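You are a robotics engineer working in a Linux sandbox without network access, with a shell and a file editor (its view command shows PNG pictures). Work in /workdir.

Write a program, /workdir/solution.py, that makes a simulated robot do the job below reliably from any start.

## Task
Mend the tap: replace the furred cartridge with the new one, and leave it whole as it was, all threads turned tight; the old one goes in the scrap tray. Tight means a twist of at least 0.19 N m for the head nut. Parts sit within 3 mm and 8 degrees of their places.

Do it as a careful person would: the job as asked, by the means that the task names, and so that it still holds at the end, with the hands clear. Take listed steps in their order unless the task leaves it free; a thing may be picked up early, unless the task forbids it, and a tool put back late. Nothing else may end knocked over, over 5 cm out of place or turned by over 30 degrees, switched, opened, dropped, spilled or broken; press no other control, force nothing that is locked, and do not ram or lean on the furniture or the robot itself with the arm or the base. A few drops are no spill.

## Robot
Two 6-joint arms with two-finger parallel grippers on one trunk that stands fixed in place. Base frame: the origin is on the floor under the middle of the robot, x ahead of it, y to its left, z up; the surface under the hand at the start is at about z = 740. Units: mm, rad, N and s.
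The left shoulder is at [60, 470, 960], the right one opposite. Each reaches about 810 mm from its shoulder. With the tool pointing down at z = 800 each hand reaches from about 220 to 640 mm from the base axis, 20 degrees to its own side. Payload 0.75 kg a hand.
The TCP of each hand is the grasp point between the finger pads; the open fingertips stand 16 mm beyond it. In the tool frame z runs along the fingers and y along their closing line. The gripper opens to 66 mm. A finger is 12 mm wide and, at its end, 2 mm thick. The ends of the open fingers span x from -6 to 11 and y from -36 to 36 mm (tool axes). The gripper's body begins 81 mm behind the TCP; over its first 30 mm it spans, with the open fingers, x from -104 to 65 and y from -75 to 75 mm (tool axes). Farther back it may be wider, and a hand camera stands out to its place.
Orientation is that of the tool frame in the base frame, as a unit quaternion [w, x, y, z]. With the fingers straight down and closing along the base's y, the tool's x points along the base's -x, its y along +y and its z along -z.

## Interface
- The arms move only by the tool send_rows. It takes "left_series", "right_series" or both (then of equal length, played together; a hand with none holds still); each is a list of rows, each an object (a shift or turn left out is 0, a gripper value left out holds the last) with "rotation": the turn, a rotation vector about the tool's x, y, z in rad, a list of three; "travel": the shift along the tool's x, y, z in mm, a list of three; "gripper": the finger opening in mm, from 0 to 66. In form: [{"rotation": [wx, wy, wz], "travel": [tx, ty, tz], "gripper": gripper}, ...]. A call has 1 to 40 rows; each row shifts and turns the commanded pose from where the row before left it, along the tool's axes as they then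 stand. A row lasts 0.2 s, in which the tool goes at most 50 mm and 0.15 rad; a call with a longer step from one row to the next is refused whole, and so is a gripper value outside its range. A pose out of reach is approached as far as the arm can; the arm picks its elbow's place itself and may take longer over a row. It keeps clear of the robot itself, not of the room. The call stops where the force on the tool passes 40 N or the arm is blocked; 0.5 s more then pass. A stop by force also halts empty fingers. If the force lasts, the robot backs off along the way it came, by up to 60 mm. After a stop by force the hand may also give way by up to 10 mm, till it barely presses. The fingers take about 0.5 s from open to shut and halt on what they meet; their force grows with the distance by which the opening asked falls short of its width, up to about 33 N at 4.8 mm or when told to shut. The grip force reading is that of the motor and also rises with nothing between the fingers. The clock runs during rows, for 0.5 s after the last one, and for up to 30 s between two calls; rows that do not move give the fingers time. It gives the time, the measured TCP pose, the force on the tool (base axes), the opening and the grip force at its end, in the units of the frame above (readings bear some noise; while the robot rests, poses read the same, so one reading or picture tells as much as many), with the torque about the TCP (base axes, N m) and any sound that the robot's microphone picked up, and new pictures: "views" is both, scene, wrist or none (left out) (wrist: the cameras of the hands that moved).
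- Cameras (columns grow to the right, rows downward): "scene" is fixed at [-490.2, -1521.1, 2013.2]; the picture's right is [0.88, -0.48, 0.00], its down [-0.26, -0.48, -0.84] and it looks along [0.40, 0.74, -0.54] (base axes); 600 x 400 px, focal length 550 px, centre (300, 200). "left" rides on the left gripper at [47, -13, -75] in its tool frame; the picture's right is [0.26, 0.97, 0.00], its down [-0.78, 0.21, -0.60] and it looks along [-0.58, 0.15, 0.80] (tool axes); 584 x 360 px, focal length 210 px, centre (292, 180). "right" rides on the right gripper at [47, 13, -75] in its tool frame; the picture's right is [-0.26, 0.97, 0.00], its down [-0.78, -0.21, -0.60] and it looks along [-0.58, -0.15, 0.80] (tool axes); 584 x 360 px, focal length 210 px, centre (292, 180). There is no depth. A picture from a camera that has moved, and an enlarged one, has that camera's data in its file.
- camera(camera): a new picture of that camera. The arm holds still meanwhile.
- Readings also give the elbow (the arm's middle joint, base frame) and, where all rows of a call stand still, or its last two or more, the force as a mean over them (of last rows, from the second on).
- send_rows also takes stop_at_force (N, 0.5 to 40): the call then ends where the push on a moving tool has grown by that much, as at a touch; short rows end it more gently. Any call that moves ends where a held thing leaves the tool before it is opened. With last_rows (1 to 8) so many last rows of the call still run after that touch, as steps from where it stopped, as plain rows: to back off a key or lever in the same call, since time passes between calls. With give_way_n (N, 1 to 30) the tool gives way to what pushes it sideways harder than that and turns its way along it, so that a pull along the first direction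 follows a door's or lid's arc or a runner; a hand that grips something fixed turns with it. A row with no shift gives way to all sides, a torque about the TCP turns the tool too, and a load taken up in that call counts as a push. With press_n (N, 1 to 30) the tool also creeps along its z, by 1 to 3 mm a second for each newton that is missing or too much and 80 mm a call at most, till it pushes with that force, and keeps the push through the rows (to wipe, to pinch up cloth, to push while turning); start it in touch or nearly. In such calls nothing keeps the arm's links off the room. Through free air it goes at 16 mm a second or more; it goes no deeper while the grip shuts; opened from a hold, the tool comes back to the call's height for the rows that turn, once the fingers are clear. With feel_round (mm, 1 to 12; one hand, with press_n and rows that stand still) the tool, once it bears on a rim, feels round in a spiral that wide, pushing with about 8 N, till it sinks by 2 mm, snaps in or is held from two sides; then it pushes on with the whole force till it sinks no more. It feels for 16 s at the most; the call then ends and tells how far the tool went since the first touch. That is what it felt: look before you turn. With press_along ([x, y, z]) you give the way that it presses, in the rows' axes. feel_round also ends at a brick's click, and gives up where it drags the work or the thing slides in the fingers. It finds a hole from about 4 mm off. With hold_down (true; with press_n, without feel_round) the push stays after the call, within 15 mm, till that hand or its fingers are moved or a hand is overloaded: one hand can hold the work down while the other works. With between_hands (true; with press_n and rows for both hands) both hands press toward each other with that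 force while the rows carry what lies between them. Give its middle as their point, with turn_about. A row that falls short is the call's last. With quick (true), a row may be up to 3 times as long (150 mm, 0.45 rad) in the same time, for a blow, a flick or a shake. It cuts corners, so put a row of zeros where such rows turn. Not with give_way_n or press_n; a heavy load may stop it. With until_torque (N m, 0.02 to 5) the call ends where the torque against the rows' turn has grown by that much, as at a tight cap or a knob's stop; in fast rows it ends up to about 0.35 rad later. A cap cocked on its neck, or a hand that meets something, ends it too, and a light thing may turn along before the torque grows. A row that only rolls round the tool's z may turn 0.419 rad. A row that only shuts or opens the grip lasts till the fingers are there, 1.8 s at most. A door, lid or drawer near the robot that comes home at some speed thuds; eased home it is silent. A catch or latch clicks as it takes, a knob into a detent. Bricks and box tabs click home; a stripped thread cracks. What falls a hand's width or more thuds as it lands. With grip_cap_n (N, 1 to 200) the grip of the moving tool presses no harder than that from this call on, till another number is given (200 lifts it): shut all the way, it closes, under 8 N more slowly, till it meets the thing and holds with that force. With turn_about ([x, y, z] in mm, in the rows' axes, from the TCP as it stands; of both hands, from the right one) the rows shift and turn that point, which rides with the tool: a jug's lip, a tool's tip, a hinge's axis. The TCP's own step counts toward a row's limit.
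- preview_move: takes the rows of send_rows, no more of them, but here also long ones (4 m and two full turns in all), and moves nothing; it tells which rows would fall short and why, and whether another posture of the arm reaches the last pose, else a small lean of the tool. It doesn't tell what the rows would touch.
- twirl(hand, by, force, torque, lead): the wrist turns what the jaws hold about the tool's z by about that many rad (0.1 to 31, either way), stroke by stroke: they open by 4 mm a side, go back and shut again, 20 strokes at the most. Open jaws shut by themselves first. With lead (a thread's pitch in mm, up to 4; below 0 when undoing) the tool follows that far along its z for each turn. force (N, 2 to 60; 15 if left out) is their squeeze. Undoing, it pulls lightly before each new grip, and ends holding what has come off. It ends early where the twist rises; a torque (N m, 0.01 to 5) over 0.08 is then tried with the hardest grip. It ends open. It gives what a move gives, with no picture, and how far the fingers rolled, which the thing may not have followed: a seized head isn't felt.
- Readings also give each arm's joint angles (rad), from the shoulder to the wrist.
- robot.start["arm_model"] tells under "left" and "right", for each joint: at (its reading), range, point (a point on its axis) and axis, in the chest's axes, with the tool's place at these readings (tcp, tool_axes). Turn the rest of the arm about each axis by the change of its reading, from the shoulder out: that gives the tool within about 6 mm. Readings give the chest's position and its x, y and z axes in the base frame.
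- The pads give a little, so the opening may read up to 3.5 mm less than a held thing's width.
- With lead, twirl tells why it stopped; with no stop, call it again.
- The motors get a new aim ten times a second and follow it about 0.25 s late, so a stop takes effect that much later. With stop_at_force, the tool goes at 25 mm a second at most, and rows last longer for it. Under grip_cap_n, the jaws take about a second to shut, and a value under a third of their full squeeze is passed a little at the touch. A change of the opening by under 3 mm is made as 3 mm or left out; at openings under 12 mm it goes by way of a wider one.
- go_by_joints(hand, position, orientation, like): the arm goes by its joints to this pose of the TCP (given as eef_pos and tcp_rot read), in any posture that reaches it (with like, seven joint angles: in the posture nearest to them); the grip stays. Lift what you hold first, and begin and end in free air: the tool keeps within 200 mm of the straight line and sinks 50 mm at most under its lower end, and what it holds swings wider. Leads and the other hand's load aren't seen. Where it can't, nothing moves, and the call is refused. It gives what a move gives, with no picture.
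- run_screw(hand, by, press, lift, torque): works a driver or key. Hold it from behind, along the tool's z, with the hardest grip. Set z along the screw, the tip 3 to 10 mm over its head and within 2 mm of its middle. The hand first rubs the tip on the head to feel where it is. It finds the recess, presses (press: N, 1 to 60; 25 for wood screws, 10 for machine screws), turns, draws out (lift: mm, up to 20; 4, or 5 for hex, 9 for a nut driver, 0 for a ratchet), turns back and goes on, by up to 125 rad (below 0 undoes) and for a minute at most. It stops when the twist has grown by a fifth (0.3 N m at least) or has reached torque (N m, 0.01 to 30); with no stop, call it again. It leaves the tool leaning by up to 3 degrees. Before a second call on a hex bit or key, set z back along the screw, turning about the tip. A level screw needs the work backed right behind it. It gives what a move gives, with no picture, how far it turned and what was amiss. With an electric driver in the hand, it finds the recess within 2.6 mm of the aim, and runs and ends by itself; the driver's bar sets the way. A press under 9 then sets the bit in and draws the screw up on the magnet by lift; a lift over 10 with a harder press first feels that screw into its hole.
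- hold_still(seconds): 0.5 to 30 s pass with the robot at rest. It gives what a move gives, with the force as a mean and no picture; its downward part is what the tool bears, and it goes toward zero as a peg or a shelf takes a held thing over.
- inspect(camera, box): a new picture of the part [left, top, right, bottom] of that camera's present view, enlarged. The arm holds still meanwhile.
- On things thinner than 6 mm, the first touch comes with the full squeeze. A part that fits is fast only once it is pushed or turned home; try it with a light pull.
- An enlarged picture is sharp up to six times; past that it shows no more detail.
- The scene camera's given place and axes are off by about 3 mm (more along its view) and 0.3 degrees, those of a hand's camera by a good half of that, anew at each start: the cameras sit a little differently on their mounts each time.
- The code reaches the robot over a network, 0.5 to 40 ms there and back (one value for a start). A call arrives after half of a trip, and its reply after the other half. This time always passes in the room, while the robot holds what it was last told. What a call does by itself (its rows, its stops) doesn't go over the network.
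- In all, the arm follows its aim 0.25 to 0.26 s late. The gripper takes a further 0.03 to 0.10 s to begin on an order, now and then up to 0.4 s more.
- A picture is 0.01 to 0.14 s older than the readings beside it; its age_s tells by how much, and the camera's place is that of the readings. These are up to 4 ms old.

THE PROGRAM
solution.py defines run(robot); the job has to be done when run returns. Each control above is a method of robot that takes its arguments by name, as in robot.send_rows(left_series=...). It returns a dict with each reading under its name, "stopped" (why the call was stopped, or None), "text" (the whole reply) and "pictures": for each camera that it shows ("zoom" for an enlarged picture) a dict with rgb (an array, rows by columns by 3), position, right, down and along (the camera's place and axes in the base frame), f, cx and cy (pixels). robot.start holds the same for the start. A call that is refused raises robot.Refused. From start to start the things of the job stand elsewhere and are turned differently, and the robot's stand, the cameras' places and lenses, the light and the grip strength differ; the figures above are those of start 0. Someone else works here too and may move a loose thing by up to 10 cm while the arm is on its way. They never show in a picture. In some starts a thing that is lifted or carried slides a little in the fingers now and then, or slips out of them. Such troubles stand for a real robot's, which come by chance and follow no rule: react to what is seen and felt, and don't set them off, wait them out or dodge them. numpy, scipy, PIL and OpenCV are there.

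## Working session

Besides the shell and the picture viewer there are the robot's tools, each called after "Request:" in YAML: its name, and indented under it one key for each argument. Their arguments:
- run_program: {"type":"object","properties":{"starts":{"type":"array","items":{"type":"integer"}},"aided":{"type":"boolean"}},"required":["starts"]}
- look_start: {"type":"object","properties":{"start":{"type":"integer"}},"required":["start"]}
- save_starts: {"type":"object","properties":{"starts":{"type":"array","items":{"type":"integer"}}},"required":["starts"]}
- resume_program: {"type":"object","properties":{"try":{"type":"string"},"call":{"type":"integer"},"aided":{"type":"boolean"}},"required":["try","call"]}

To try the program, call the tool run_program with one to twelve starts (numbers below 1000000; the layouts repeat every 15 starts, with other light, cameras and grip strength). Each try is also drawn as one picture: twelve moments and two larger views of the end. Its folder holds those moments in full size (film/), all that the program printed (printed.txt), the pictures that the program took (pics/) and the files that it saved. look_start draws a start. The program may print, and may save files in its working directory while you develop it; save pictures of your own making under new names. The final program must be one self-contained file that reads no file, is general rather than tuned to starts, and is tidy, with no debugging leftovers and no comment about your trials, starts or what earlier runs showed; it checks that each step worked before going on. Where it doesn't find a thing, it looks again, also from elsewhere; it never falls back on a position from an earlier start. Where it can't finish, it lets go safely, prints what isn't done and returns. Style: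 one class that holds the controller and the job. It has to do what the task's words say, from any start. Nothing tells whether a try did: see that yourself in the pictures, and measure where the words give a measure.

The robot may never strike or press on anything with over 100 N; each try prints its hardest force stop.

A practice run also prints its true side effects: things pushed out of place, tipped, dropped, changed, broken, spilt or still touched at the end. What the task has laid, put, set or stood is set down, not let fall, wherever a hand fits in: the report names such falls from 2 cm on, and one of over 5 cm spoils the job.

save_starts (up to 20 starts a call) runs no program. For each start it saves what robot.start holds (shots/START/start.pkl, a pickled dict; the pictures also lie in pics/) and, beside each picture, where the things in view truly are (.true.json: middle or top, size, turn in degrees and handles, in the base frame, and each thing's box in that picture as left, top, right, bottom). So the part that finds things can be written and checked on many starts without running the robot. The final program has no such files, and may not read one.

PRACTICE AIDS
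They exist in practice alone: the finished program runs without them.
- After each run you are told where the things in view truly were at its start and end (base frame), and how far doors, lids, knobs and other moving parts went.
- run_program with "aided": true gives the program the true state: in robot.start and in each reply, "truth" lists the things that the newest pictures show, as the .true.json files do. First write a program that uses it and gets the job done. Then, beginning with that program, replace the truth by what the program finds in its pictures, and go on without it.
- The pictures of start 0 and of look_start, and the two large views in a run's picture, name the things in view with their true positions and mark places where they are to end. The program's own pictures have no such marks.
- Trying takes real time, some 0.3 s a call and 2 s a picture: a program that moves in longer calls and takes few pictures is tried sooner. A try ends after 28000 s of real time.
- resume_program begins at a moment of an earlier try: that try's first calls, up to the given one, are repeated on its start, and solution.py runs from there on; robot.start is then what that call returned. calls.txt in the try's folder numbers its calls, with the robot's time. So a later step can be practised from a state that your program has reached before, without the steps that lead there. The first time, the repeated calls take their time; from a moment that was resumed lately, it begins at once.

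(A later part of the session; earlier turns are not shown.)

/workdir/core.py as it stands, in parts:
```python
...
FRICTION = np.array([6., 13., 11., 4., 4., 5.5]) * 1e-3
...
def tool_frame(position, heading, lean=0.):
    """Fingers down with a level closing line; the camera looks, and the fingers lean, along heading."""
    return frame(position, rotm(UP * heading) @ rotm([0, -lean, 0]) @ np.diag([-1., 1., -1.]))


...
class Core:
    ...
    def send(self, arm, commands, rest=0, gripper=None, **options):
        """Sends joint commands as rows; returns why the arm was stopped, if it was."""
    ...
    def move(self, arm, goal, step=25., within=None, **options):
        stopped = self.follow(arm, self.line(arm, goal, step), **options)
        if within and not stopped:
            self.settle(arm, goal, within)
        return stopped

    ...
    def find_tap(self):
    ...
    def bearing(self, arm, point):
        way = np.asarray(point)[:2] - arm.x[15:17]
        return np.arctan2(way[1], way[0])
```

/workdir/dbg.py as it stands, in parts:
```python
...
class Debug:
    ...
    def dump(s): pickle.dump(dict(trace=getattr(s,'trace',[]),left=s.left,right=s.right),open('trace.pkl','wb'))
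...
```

```bash
cd /workdir; grep -v "^     \[" runs/006_start2/printed.txt | grep -v " mv " | cut -c1-190 | sed 's/F=.*//' ; echo; grep "sight" runs/006_start4/printed.txt | cut -c1-150
```

```text
(array([392.5,   5. ]), np.float64(1.7822660626147724))
#2 t=5 move r p=[-29.94 -39.94 259.24] z=[-0.23 -0.2 ] err=[-1.29  1.03 -0.76] [-0.2   0.23 -0.05] 
   sight#3 r at [-29.94 -39.94 259.24] good=189 shift=[-5.1   1.01 -1.31] rot=[-0.02 -1.88  6.03]
      x [  6.   1.   0. -27. -21. -88.   0.   0.   0.  -0.  -0.  -0.   0.   0.   0.] [-335.08 -480.48  219.46] [-0. -0. 14.] [ 0.09 -0.05  0.11] [ 0.01 -0.16 -0.15]
#4 t=8 move r p=[-27.54 -40.48 248.28] z=[-0.29 -0.11] err=[ 1.12  0.49 -1.72] [-0.11  0.29  0.21] 
   sight#5 r at [-27.54 -40.49 248.28] good=127 shift=[-0.89 -0.37  0.32] rot=[ 0.13 -0.08  0.  ]
      x [  5.   1.  -0. -26. -22. -91.   0.  -0.  -0.   0.  -0.   0.   0.  -0.   0.] [-336.6  -480.72  219.49] [-0. -0. 12.] [-0.4   0.89  0.13] [ 1.03 -0.06 -0.36]
#6 t=15 move r p=[-26.   -42.07 249.03] z=[ 0.27 -0.13] err=[ 2.66 -1.1  -0.97] [-0.13 -0.27 -0.32] 
   sight#7 r at [-26.   -42.16 248.93] good=193 shift=[ 0.25 -0.3  -0.27] rot=[ 0.09  0.1  -0.09]
      x [  5.   2.  -1. -25. -22. -92.  -0.   0.   0.   1.  -0.   1.   0.  -0.   0.] [-337.38 -480.65  219.51] [-0. -0. 11.] [-0.65  0.87  0.1 ] [ 1.18  0.85 -0.37]
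#8 t=19 move r p=[-17.29 -26.19 236.9 ] z=[4.79 6.7 ] err=[-0.1 -1.6 -3.1] [-0.32  0.13 -0.1 ] 
   sight#9 r at [-17.37 -26.17 236.98] good=138 shift=[ 0.41 -0.3   0.1 ] rot=[-0.07 -0.09 -0.07]
      x [  3.   2.  -2. -26. -21. -96.  -0.  -0.  -0.  -1.   0.   1.   0.  -0.   1.] [-339.28 -479.4   219.45] [-0. -0.  8.] [-0.62  0.85  0.16] [ 1.33  1.09 -0.38]
#10 t=21 move r p=[-63.34 -92.7  230.53] z=[11.47 16.33] err=[-0.29 -2.56  0.53] [ 0.23 -0.25  0.08] 
   sight#11 r at [-63.48 -92.59 230.51] good=131 shift=[0.19 0.01 0.09] rot=[-0.05 -0.01 -0.14]
      x [  2.   4.  -4. -25. -20. -99.  -1.   0.   0.  -0.   0.   1.   0.  -1.   2.] [-340.78 -478.67  219.52] [-0. -0.  5.] [-0.61  0.83  0.16] [ 1.58  1.04 -0.38]
#12 t=24 move r p=[-49.55 -72.69 280.76] z=[-5.45 -2.05] err=[2.03 1.06 0.76] [-0.04  0.09 -0.16] 
   sight#13 r at [-49.76 -72.49 280.77] good=173 shift=[ 0.01  0.29 -0.07] rot=[0.05 0.02 0.02]
      x [  2.   5.  -4. -25. -21. -99.  -0.   0.  -0.   0.  -0.   0.   0.  -1.   2.] [-340.87 -478.79  219.67] [-0. -0.  5.] [-0.63  0.85 -0.01] [ 1.59  1.09 -0.38]
#14 t=27 move r p=[-26.53 -37.76 244.11] z=[1.02 0.63] err=[2.13 3.21 4.11] [ 0.63 -1.02  0.11] 
   sight#15 r at [-26.52 -37.82 244.14] good=182 shift=[-0.11  0.03 -0.17] rot=[0.   0.04 0.05]
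      x [  2.   5.  -4. -25. -21. -99.  -0.   0.   0.   1.  -0.  -1.   0.  -1.   2.] [-340.93 -478.78  219.74] [-0. -0.  5.] [-0.61  0.85 -0.01] [ 1.55  1.01 -0.38]
   sight#21 r at [-27.46 -41.45 242.43] good=184 shift=[-0.07 -0.07  0.24] rot=[-0.    0.01  0.01]
   sight#27 r at [-28.35 -43.37 243.05] good=182 shift=[ 0.09 -0.08 -0.02] rot=[-0.03 -0.04  0.03]
   sight#33 r at [-20.12 -35.1  238.83] good=185 shift=[ 0.1   0.2  -0.24] rot=[0.07 0.04 0.02]
   sight#39 r at [-36.54 -44.86 242.93] good=180 shift=[-0.03 -0.13 -0.06] rot=[-0.06 -0.02 -0.04]
   sight#45 r at [-42.9  -43.18 230.64] good=179 shift=[-0.06 -0.   -0.31] rot=[-0.03  0.01 -0.  ]
   sight#51 r at [-33.37 -43.54 239.36] good=181 shift=[-0.05  0.04  0.21] rot=[ 0.02 -0.    0.  ]
#53 t=57 move l p=[-27.51  37.74 253.82] z=[-0.32  0.65] err=[ 1.57 -2.93 -6.18] [ 0.65  0.32 -0.04] 
   sight#54 l at [-27.51  37.74 253.82] good=87 shift=[-0.84 -1.74 -2.07] rot=[2.16 0.51 0.57]
      x [  2.   2.   4. -14.  28.  13.   0.   0.   0.  -0.   0.   0.   0.   1.  -0.] [-329.94  458.11  220.29] [ 0. -0. -3.] [-0.08 -0.08 -0.1 ] [-0.15  0.14 -0.01]
#55 t=61 move l p=[-26.89  41.65 243.16] z=[-0.11  0.28] err=[ 2.2   0.98 -6.84] [0.28 0.11 0.48] 
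   sight#56 l at [-26.88  41.63 243.16] good=127 shift=[-0.77  0.05  0.74] rot=[ 0.11 -0.28  0.05]
      x [  0.   2.   3. -17.  27.  10.   0.  -0.  -0.  -1.   0.   0.   1.   1.  -0.] [-332.96  457.58  220.38] [ 0. -0. -1.] [-0.97 -0.44 -0.13] [-0.05  2.32  0.11]
#57 t=68 move l p=[-26.96  40.33 254.33] z=[ 0.42 -0.44] err=[ 2.12 -0.34  4.33] [-0.44 -0.42  0.1 ] 
   sight#58 l at [-27.04  40.27 254.13] good=168 shift=[-0.3  -0.49 -0.49] rot=[-0.14  0.22 -0.04]
      x [  2.   2.   2. -15.  26.  14.   0.   0.   0.   1.  -0.  -0.   1.   0.  -0.] [-331.11  459.12  220.33] [ 0. -0. -3.] [-0.98 -0.54 -0.1 ] [-0.47  3.77  0.12]
#59 t=72 move l p=[-17.9   24.76 239.12] z=[ 4.75 -6.76] err=[-0.45  0.36 -0.88] [ 0.22  0.22 -0.12] 
   sight#60 l at [-17.76  24.87 239.26] good=159 shift=[ 0.37 -0.27  0.07] rot=[ 0.04 -0.11  0.04]
      x [ -0.   5.  -4. -16.  30.   8.   0.   0.  -0.  -0.  -0.   1.   1.  -0.  -1.] [-333.78  457.85  220.11] [ 0. -0.  0.] [-1.1  -0.54  0.29] [-0.77  3.95  0.14]
#61 t=74 move l p=[-64.55  90.06 231.94] z=[ 11.5  -16.18] err=[-0.56  0.59  1.94] [-0.18 -0.13 -0.18] 
   sight#62 l at [-64.59  90.14 231.96] good=95 shift=[ 0.52  0.13 -0.36] rot=[-0.04 -0.   -0.04]
      x [  1.   4.  -3. -16.  30.  12.  -0.   0.  -0.  -1.  -1.  -0.  -0.  -0.  -2.] [-331.83  458.75  219.62] [ 0. -0. -2.] [-1.08 -0.55  0.44] [-0.79  4.07  0.13]
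#63 t=77 move l p=[-51.89  73.32 279.49] z=[-5.53  2.02] err=[ 0.47  0.12 -0.51] [0.07 0.16 0.07] 
   sight#64 l at [-52.07  73.32 279.55] good=80 shift=[-0.33 -0.09  0.16] rot=[ 0.01  0.   -0.03]
      x [  1.   4.  -3. -16.  30.  12.   0.  -0.  -0.  -0.   0.   0.  -0.  -0.  -3.] [-331.92  458.61  219.63] [ 0. -0. -2.] [-1.04 -0.53  0.49] [-0.83  4.05  0.13]
#65 t=80 move l p=[-26.84  38.89 240.54] z=[ 0.52 -0.17] err=[ 2.25 -1.78  0.54] [-0.17 -0.52 -0.01] 
   sight#66 l at [-26.75  38.93 240.49] good=158 shift=[0.21 0.17 0.04] rot=[ 0.01 -0.04  0.04]
      x [  1.   4.  -3. -16.  30.  12.   0.  -0.   0.  -1.   0.   0.  -0.  -0.  -3.] [-332.02  458.56  219.66] [ 0. -0. -2.] [-1.   -0.53  0.5 ] [-0.89  4.11  0.13]
   sight#72 l at [-26.88  46.49 237.64] good=149 shift=[-0.18  0.14 -0.07] rot=[0.06 0.02 0.01]
   sight#78 l at [-22.88  36.56 237.05] good=151 shift=[0.1  0.1  0.14] rot=[ 0.01 -0.03  0.02]
   sight#84 l at [-23.8   41.39 235.21] good=153 shift=[-0.13 -0.05  0.07] rot=[-0.03  0.03 -0.05]
   sight#90 l at [-34.42  37.38 240.91] good=163 shift=[ 0.18  0.01 -0.11] rot=[-0.02 -0.01  0.03]
   sight#96 l at [-36.26  38.17 237.54] good=162 shift=[-0.18 -0.03 -0.01] rot=[ 0.02  0.01 -0.07]
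   sight#102 l at [-25.05  40.09 245.39] good=154 shift=[0.05 0.   0.05] rot=[ 0.01 -0.01  0.02]

   sight#3 r at [-30.88 -39.01 256.16] good=195 shift=[-17.02   1.91   0.38] rot=[ 1.77 -2.28  1.33]
   sight#5 r at [-28.37 -41.4  249.26] good=124 shift=[-1.76 -1.85  0.6 ] rot=[0.16 0.14 0.01]
   sight#7 r at [-30.   -39.18 249.35] good=194 shift=[ 0.09 -0.6  -0.23] rot=[-0.1  -0.08 -0.  ]
   sight#9 r at [-17.89 -25.31 237.06] good=151 shift=[-0.23 -0.02  0.09] rot=[-0.    0.   -0.01]
   sight#11 r at [-67.14 -88.1  233.68] good=152 shift=[-0.4  -0.08  0.46] rot=[-0.06 -0.05 -0.06]
   sight#13 r at [-53.89 -71.01 280.91] good=172 shift=[ 0.36  0.37 -0.24] rot=[ 0.03 -0.02 -0.01]
   sight#15 r at [-29.97 -38.31 237.85] good=191 shift=[ 0.02  0.08 -0.21] rot=[-0.03 -0.01  0.04]
   sight#21 r at [-28.77 -40.24 244.73] good=188 shift=[-0.   -0.01  0.04] rot=[0.01 0.   0.02]
   sight#27 r at [-29.14 -43.04 245.01] good=186 shift=[ 0.09 -0.01  0.13] rot=[ 0.03  0.   -0.05]
   sight#33 r at [-22.54 -33.9  235.89] good=190 shift=[-0.12  0.12 -0.02] rot=[-0.    0.02  0.09]
   sight#39 r at [-37.6  -41.64 240.11] good=192 shift=[-0.04 -0.07 -0.05] rot=[ 0.01  0.05 -0.07]
   sight#45 r at [-44.54 -41.82 229.83] good=190 shift=[ 0.23  0.05 -0.02] rot=[ 0.01 -0.04 -0.02]
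   sight#51 r at [-35.43 -42.76 238.15] good=189 shift=[ 0.05 -0.11 -0.13] rot=[-0.01  0.02  0.02]
   sight#54 l at [-45.7   65.81 255.29] good=101 shift=[-10.85  -8.26   2.08] rot=[ 0.93 -0.61  1.18]
   sight#56 l at [-41.38  68.16 246.65] good=124 shift=[-2.5   0.53 -0.1 ] rot=[-0.16 -0.02  0.02]
   sight#58 l at [-39.12  67.94 250.18] good=167 shift=[ 1.08  0.76 -0.15] rot=[ 0.04  0.1  -0.02]
   sight#60 l at [-33.1   51.66 236.28] good=154 shift=[ 0.15 -0.44 -0.06] rot=[ 0.02 -0.12  0.  ]
   sight#62 l at [-74.82 120.49 231.77] good=149 shift=[-0.99 -0.19 -0.43] rot=[ 0.03 -0.06 -0.05]
   sight#64 l at [-62.58 101.42 279.83] good=56 shift=[-0.01  0.81  1.1 ] rot=[ 0.15 -0.11 -0.05]
   sight#66 l at [-41.69  65.16 239.49] good=154 shift=[-0.08 -0.51 -0.68] rot=[-0.07  0.04  0.1 ]
   sight#72 l at [-40.05  73.99 237.53] good=144 shift=[ 0.16  0.02 -0.4 ] rot=[ 0.    0.01 -0.04]
   sight#78 l at [-33.75  64.97 236.68] good=151 shift=[0.17 0.09 0.1 ] rot=[ 0.01 -0.03  0.01]
   sight#84 l at [-36.69  68.73 234.27] good=146 shift=[-0.17 -0.29 -0.02] rot=[-0.04 -0.01 -0.  ]
   sight#90 l at [-48.88  64.27 240.21] good=162 shift=[ 0.26  0.15 -0.02] rot=[ 0.02 -0.03 -0.  ]
   sight#96 l at [-48.81  68.17 239.14] good=153 shift=[-0.13 -0.14 -0.07] rot=[-0.04  0.03 -0.04]
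   sight#102 l at [-36.83  70.15 243.57] good=148 shift=[-0.05 -0.14 -0.07] rot=[ 0.01 -0.03 -0.02]
```

```bash
cd /workdir; cat > solution.py <<'E'
import sys,os; sys.path.insert(0,'/workdir')
from dbg import *
class J(Debug,Core): pass
def run(robot):
    s=J(robot); rng=np.random.default_rng(0)
    np.set_printoptions(precision=1)
    try:
        s.find_tap()
        L,R=s.left,s.right; arm=R
        s.move(L,tool_frame(np.r_[L.x[15:17]+[200,-150],300],-.5))
        b=s.bearing(arm,[0,0])
        s.move(arm,tool_frame([-10,-60,220],b,.1),rest=1)
        q0=arm.q.copy(); c0=q0+np.array([0,-11,8,0,-5,1])*1e-3
        def pr(t): print(t,'c',(arm.command-q0)*1e3,'q',(arm.q-q0)*1e3,'lag',(arm.command-arm.q)*1e3)
        sg=np.array([1,1,-1,1,1,1]); k=np.array([1,1.5,1.5,1,1,1])*1e-3
        for i in list(range(0,14))+list(range(14,-15,-1)):
            s.send(arm,[c0+sg*k*i*1.5]); pr('stair')
        for amp in list(np.arange(.6,2.1,.15))+list(-np.arange(.6,2.1,.15)):
            c=arm.q+c0-q0; s.send(arm,[c]); qa=arm.q.copy()
            s.send(arm,[c+sg*FRICTION*amp,c]); print('pulse',round(amp,2),(arm.q-qa)*sg*1e3)
        for t in range(10):
            tg=rng.normal(size=6)*.006
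            s.send(arm,[c0+tg+sg*FRICTION*a*(-1)**i for i,a in enumerate(np.linspace(2.2,.6,12))]+[c0+tg]); print('dither',(arm.q-q0-tg)*1e3)
        for t in range(10):
            tg=rng.normal(size=6)*.006
            s.send(arm,[c0+tg+sg*(FRICTION-a*.03) for a in (1.5,2,2,1.5,1,.5,0)]); print('approach',(arm.q-q0-tg)*1e3)
    finally: s.dump()
E
```

```text
(no output)
```

Request:
run_program:
  starts: [4]

```text
start 4: the program ran to its end; ended at 122 s after 105 calls; force stops 0; side effects: none; picture: runs/007_start4/film.png
truly, at the start (base frame, mm): new cartridge middle [446.0, -175.0, 789.0], turned -90.0 degrees; head nut middle [396.0, -40.0, 871.0], turned -90.0 degrees; push cap middle [396.0, -40.0, 904.0], turned -90.0 degrees; scrap top [414.0, 162.0, 744.0], turned -109.0 degrees; leaflet middle [619.0, -127.0, 873.0], turned -88.0 degrees; blue connector middle [398.0, -424.0, 748.0], turned -90.0 degrees; scrap tray middle [414.0, 162.0, 755.0], turned -109.0 degrees; blue tube middle [270.0, -460.0, 743.0]; blue connector middle [398.0, -496.0, 748.0], turned -90.0 degrees
truly, at the end (base frame, mm): new cartridge middle [446.0, -175.0, 789.0], turned -90.0 degrees; head nut middle [396.0, -40.0, 871.0], turned -90.0 degrees; push cap middle [396.0, -40.0, 904.0], turned -90.0 degrees; scrap top [414.0, 162.0, 744.0], turned -109.0 degrees; leaflet middle [619.0, -127.0, 873.0], turned -88.0 degrees; scrap tray middle [414.0, 162.0, 755.0], turned -109.0 degrees; blue connector middle [398.0, -424.0, 748.0], turned -90.0 degrees; blue tube middle [270.0, -460.0, 743.0]; blue connector middle [398.0, -496.0, 748.0], turned -90.0 degrees
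21.2 -11.2 -17.4  -8.8] lag [ -2.6 -16.6   4.8  -0.8   0.4  -2.2]
stair c [-13.5 -31.2  28.3 -13.5 -18.5 -12.5] q [-11.3 -12.6  21.7 -11.2 -17.2 -10.1] lag [ -2.2 -18.7   6.6  -2.3  -1.3  -2.4]
stair c [-15.  -33.5  30.5 -15.  -20.  -14. ] q [-12.4 -13.1  21.4 -20.3 -15.7 -10.6] lag [ -2.6 -20.4   9.1   5.3  -4.3  -3.4]
stair c [-16.5 -35.8  32.8 -16.5 -21.5 -15.5] q [-12.5 -13.2  21.2 -20.3 -15.7 -10.6] lag [ -4.  -22.6  11.5   3.8  -5.8  -4.9]
stair c [-18. -38.  35. -18. -23. -17.] q [-13.2 -17.7  24.5 -22.1 -20.7 -12. ] lag [ -4.8 -20.3  10.5   4.1  -2.3  -5. ]
stair c [-19.5 -40.3  37.3 -19.5 -24.5 -18.5] q [-15.3 -20.1  27.9 -21.7 -24.6 -14. ] lag [ -4.2 -20.2   9.3   2.2   0.1  -4.5]
stair c [-21.  -42.5  39.5 -21.  -26.  -20. ] q [-16.3 -20.8  28.2 -21.7 -24.1 -15.7] lag [ -4.7 -21.7  11.3   0.7  -1.9  -4.3]
pulse 0.6 [-0.1 -0.2 -0.1  0.2  2.1 -0.1]
pulse 0.75 [-0.  -0.2 -0.6  0.  -1.2  0. ]
pulse 0.9 [-0.2  0.   0.1 -0.1  1.4 -0.1]
pulse 1.05 [ 0.9 -0.2 -0.4  0.4 -1.9  1.6]
pulse 1.2 [ 0.1 -0.3 -0.   0.4 -0.5  0. ]
pulse 1.35 [ 1.6  0.2  0.3 -0.9 -0.2  2. ]
pulse 1.5 [ 1.3  0.2  0.  -0.1 -1.6  1.8]
pulse 1.65 [ 2.8 -0.9 -0.3 -0.1 -3.3  1.6]
pulse 1.8 [ 1.8  1.8 -0.2 -0.8  3.1  2. ]
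pulse 1.95 [ 2.1  1.9  1.6 -0.4  2.   1.4]
pulse -0.6 [-0.  -0.1 -0.3 -0.  -1.3 -0. ]
pulse -0.75 [-0.6 -0.7 -4.9 -4.6 -9.1  0.3]
pulse -0.9 [-0.9 -0.1 -5.2 -0.3 -6.  -0.2]
pulse -1.05 [-0.4  0.3 -4.3 -6.4 -7.8 -1.7]
pulse -1.2 [ 0.1 -1.  -3.9 -6.9 -1.7  2.1]
pulse -1.35 [ -0.8  -4.3  -7.8 -10.   -4.    0.1]
pulse -1.5 [-0.5 -2.2 -5.9 -4.  -7.2  0. ]
pulse -1.65 [-1.3 -3.7 -6.6 -7.6 -6.6  1.1]
pulse -1.8 [-3.7 -7.7 -6.9 -1.9  0.6 -1.8]
pulse -1.95 [ -3.4 -11.5 -15.9  -8.3 -11.6  -1.7]
dither [-0.5 -5.6  5.3 -3.7 -0.2 -0.5]
dither [ 0.8  0.4  5.5 -5.4 -0.5  3.4]
dither [ 0.2 -2.6  5.8 -4.8 -1.7  5.2]
dither [ 1.8  3.   1.1 -6.2 -1.4  6.6]
dither [-1.8  0.   2.7 -3.4 -1.3 -1.5]
dither [ 1.   1.5  1.4 -4.1 -3.5  2.6]
dither [-0.1  2.9 -2.3 -5.2  1.3  2. ]
dither [-0.7 -2.4  3.9 -2.6  0.2  2.2]
dither [-0.2  1.1  0.  -7.2  0.1  3.5]
dither [-0.4 -2.  -0.3 -5.7  2.3  0.9]
approach [ 3.2 -2.7 -0.2 -3.5  2.7  6.5]
approach [ 2.6  4.4 -7.3 -5.7  7.3  6.7]
approach [ 2.8 -0.4  1.6 -7.5 -0.3  5.4]
approach [ 4.2  0.5 -0.6 -5.1  4.4  8. ]
approach [ 4.   2.  -5.1 -4.8  6.9  7.9]
approach [ 2.4 -0.9 -0.2 -3.5  2.3  4.4]
approach [ 2.6  0.5 -2.5 -4.9  1.7  5.8]
approach [ 2.1 -1.5  5.4 -4.  -4.5  4.5]
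approach [ 2.2  2.9 -3.2 -5.4  3.3  6.1]
approach [-1.3  0.3 -1.2 -2.2  5.6  1.6]
```

```bash
cd /workdir; cat runs/007_start4/printed.txt | sed 's/ c \[.*q / q /'
```

```text
stair q [-0.1 -0.3  0.7 -0.7 -1.8 -1.2] lag [  0.1 -10.7   7.3   0.7  -3.2   2.2]
stair q [-0.2 -0.1  0.7 -0.4 -1.4 -1.3] lag [ 1.7 -8.6  5.1  1.9 -2.1  3.8]
stair q [-0.2 -0.1  0.3 -0.4 -0.1 -1.3] lag [ 3.2 -6.4  3.2  3.4 -1.9  5.3]
stair q [ 1.9 -0.3  0.7 -0.8  0.1  3.3] lag [ 2.6 -4.   0.6  5.3 -0.6  2.2]
stair q [ 4.6 -0.3  0.4  2.2 -0.1  4.7] lag [ 1.4 -1.7 -1.4  3.8  1.1  2.3]
stair q [ 4.9 -0.7  0.7  2.1 -1.8  4.8] lag [ 2.6  0.9 -4.   5.4  4.3  3.7]
stair q [ 5.2 -0.7  0.8  2.2 -1.7  4.9] lag [ 3.8  3.2 -6.3  6.8  5.7  5.1]
stair q [ 5.1 -0.2  0.5  7.9  7.2  5.3] lag [ 5.4  4.9 -8.2  2.6 -1.7  6.2]
stair q [ 6.9  0.2 -1.3  7.5  7.6  6.7] lag [ 5.1  6.8 -8.7  4.5 -0.6  6.3]
stair q [ 9.1  1.3 -1.9  7.8  7.4  8.7] lag [  4.4   7.9 -10.4   5.7   1.1   5.8]
stair q [13.8  2.8 -2.2  7.3  6.1 13.6] lag [  1.2   8.7 -12.3   7.7   3.9   2.4]
stair q [ 14.1   9.6 -11.6  11.3  16.4  14.1] lag [ 2.4  4.2 -5.1  5.2 -4.9  3.4]
stair q [ 15.5  10.7 -12.   11.3  16.2  13.9] lag [ 2.5  5.3 -7.   6.7 -3.2  5.1]
stair q [ 15.8  11.1 -12.3  11.4  15.9  14. ] lag [ 3.7  7.2 -8.9  8.1 -1.4  6.5]
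stair q [ 19.8  12.7 -13.5  11.   16.6  18.1] lag [  1.2   7.8 -10.   10.   -0.6   3.9]
stair q [ 19.7  12.6 -13.6  12.2  16.6  17.9] lag [-0.2  5.6 -7.6  7.3 -2.1  2.6]
stair q [ 19.6  12.6 -13.8  12.5  15.8  17.8] lag [-1.6  3.4 -5.2  5.5 -2.8  1.2]
stair q [ 19.6  12.6 -14.   12.5  15.8  17.8] lag [-3.1  1.2 -2.7  4.  -4.3 -0.3]
stair q [ 18.   12.9 -15.6  13.   18.9  16. ] lag [-3.  -1.4  1.1  2.  -8.9  0. ]
stair q [ 17.   13.3 -15.4  11.1  13.4  15.8] lag [-3.5 -4.   3.2  2.4 -4.9 -1.3]
stair q [ 17.1  13.2 -15.2  10.3  11.8  15.9] lag [-5.1 -6.2  5.2  1.7 -4.8 -2.9]
stair q [ 15.4  13.1 -15.2  10.4  11.8  13.9] lag [-4.9 -8.3  7.5  0.1 -6.3 -2.4]
stair q [ 13.4  12.7 -15.   10.3  12.1  12. ] lag [ -4.4 -10.2   9.5  -1.3  -8.1  -2. ]
stair q [ 11.4  12.7 -10.1   9.    3.2  10.7] lag [ -3.9 -12.4   6.9  -1.5  -0.7  -2.2]
stair q [ 7.7 12.5 -8.   9.5  2.6  6.7] lag [ -1.7 -14.5   7.   -3.5  -1.6   0.3]
stair q [ 7.5 12.1 -5.8 -0.5  1.6  5.3] lag [ -3.  -16.4   7.    5.   -2.1   0.2]
stair q [ 7.2 10.2 -3.7 -0.6  1.6  5.2] lag [ -4.2 -16.7   7.2   3.6  -3.6  -1.2]
stair q [ 6.6 11.  -4.  -0.9  1.8  5.7] lag [ -5.1 -19.7   9.7   2.4  -5.3  -3.2]
stair q [ 3.3  7.6 -0.5 -1.1  0.4  4.2] lag [ -3.3 -18.6   8.5   1.1  -5.4  -3.2]
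stair q [ 1.9  5.5  0.9 -0.9  0.6  2.1] lag [ -3.4 -18.8   9.4  -0.6  -7.1  -2.6]
stair q [  0.3  -3.2  12.8  -1.4 -10.7   0.2] lag [ -3.3 -12.3  -0.3  -1.6   2.7  -2.2]
stair q [ -0.5  -3.1  13.   -1.7 -10.6  -0. ] lag [ -4.  -14.6   1.8  -2.8   1.1  -3.5]
stair q [ -1.9  -3.3  12.5 -10.2  -9.3  -2.7] lag [ -4.1 -16.7   4.5   4.2  -1.7  -2.3]
stair q [ -2.9  -3.4  12.6 -10.2  -9.2  -2.1] lag [ -4.6 -18.8   6.6   2.7  -3.3  -4.4]
stair q [ -3.9  -4.2  13.2 -11.3  -9.2  -2.3] lag [ -5.1 -20.3   8.3   2.3  -4.8  -5.7]
stair q [ -5.4 -12.8  20.9 -11.4 -15.4  -3.5] lag [ -5.1 -13.9   2.8   0.9  -0.1  -6. ]
stair q [ -9.4 -12.4  21.2 -11.2 -17.4  -8.8] lag [ -2.6 -16.6   4.8  -0.8   0.4  -2.2]
stair q [-11.3 -12.6  21.7 -11.2 -17.2 -10.1] lag [ -2.2 -18.7   6.6  -2.3  -1.3  -2.4]
stair q [-12.4 -13.1  21.4 -20.3 -15.7 -10.6] lag [ -2.6 -20.4   9.1   5.3  -4.3  -3.4]
stair q [-12.5 -13.2  21.2 -20.3 -15.7 -10.6] lag [ -4.  -22.6  11.5   3.8  -5.8  -4.9]
stair q [-13.2 -17.7  24.5 -22.1 -20.7 -12. ] lag [ -4.8 -20.3  10.5   4.1  -2.3  -5. ]
stair q [-15.3 -20.1  27.9 -21.7 -24.6 -14. ] lag [ -4.2 -20.2   9.3   2.2   0.1  -4.5]
stair q [-16.3 -20.8  28.2 -21.7 -24.1 -15.7] lag [ -4.7 -21.7  11.3   0.7  -1.9  -4.3]
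pulse 0.6 [-0.1 -0.2 -0.1  0.2  2.1 -0.1]
pulse 0.75 [-0.  -0.2 -0.6  0.  -1.2  0. ]
pulse 0.9 [-0.2  0.   0.1 -0.1  1.4 -0.1]
pulse 1.05 [ 0.9 -0.2 -0.4  0.4 -1.9  1.6]
pulse 1.2 [ 0.1 -0.3 -0.   0.4 -0.5  0. ]
pulse 1.35 [ 1.6  0.2  0.3 -0.9 -0.2  2. ]
pulse 1.5 [ 1.3  0.2  0.  -0.1 -1.6  1.8]
pulse 1.65 [ 2.8 -0.9 -0.3 -0.1 -3.3  1.6]
pulse 1.8 [ 1.8  1.8 -0.2 -0.8  3.1  2. ]
pulse 1.95 [ 2.1  1.9  1.6 -0.4  2.   1.4]
pulse -0.6 [-0.  -0.1 -0.3 -0.  -1.3 -0. ]
pulse -0.75 [-0.6 -0.7 -4.9 -4.6 -9.1  0.3]
pulse -0.9 [-0.9 -0.1 -5.2 -0.3 -6.  -0.2]
pulse -1.05 [-0.4  0.3 -4.3 -6.4 -7.8 -1.7]
pulse -1.2 [ 0.1 -1.  -3.9 -6.9 -1.7  2.1]
pulse -1.35 [ -0.8  -4.3  -7.8 -10.   -4.    0.1]
pulse -1.5 [-0.5 -2.2 -5.9 -4.  -7.2  0. ]
pulse -1.65 [-1.3 -3.7 -6.6 -7.6 -6.6  1.1]
pulse -1.8 [-3.7 -7.7 -6.9 -1.9  0.6 -1.8]
pulse -1.95 [ -3.4 -11.5 -15.9  -8.3 -11.6  -1.7]
dither [-0.5 -5.6  5.3 -3.7 -0.2 -0.5]
dither [ 0.8  0.4  5.5 -5.4 -0.5  3.4]
dither [ 0.2 -2.6  5.8 -4.8 -1.7  5.2]
dither [ 1.8  3.   1.1 -6.2 -1.4  6.6]
dither [-1.8  0.   2.7 -3.4 -1.3 -1.5]
dither [ 1.   1.5  1.4 -4.1 -3.5  2.6]
dither [-0.1  2.9 -2.3 -5.2  1.3  2. ]
dither [-0.7 -2.4  3.9 -2.6  0.2  2.2]
dither [-0.2  1.1  0.  -7.2  0.1  3.5]
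dither [-0.4 -2.  -0.3 -5.7  2.3  0.9]
approach [ 3.2 -2.7 -0.2 -3.5  2.7  6.5]
approach [ 2.6  4.4 -7.3 -5.7  7.3  6.7]
approach [ 2.8 -0.4  1.6 -7.5 -0.3  5.4]
approach [ 4.2  0.5 -0.6 -5.1  4.4  8. ]
approach [ 4.   2.  -5.1 -4.8  6.9  7.9]
approach [ 2.4 -0.9 -0.2 -3.5  2.3  4.4]
approach [ 2.6  0.5 -2.5 -4.9  1.7  5.8]
approach [ 2.1 -1.5  5.4 -4.  -4.5  4.5]
approach [ 2.2  2.9 -3.2 -5.4  3.3  6.1]
approach [-1.3  0.3 -1.2 -2.2  5.6  1.6]
```

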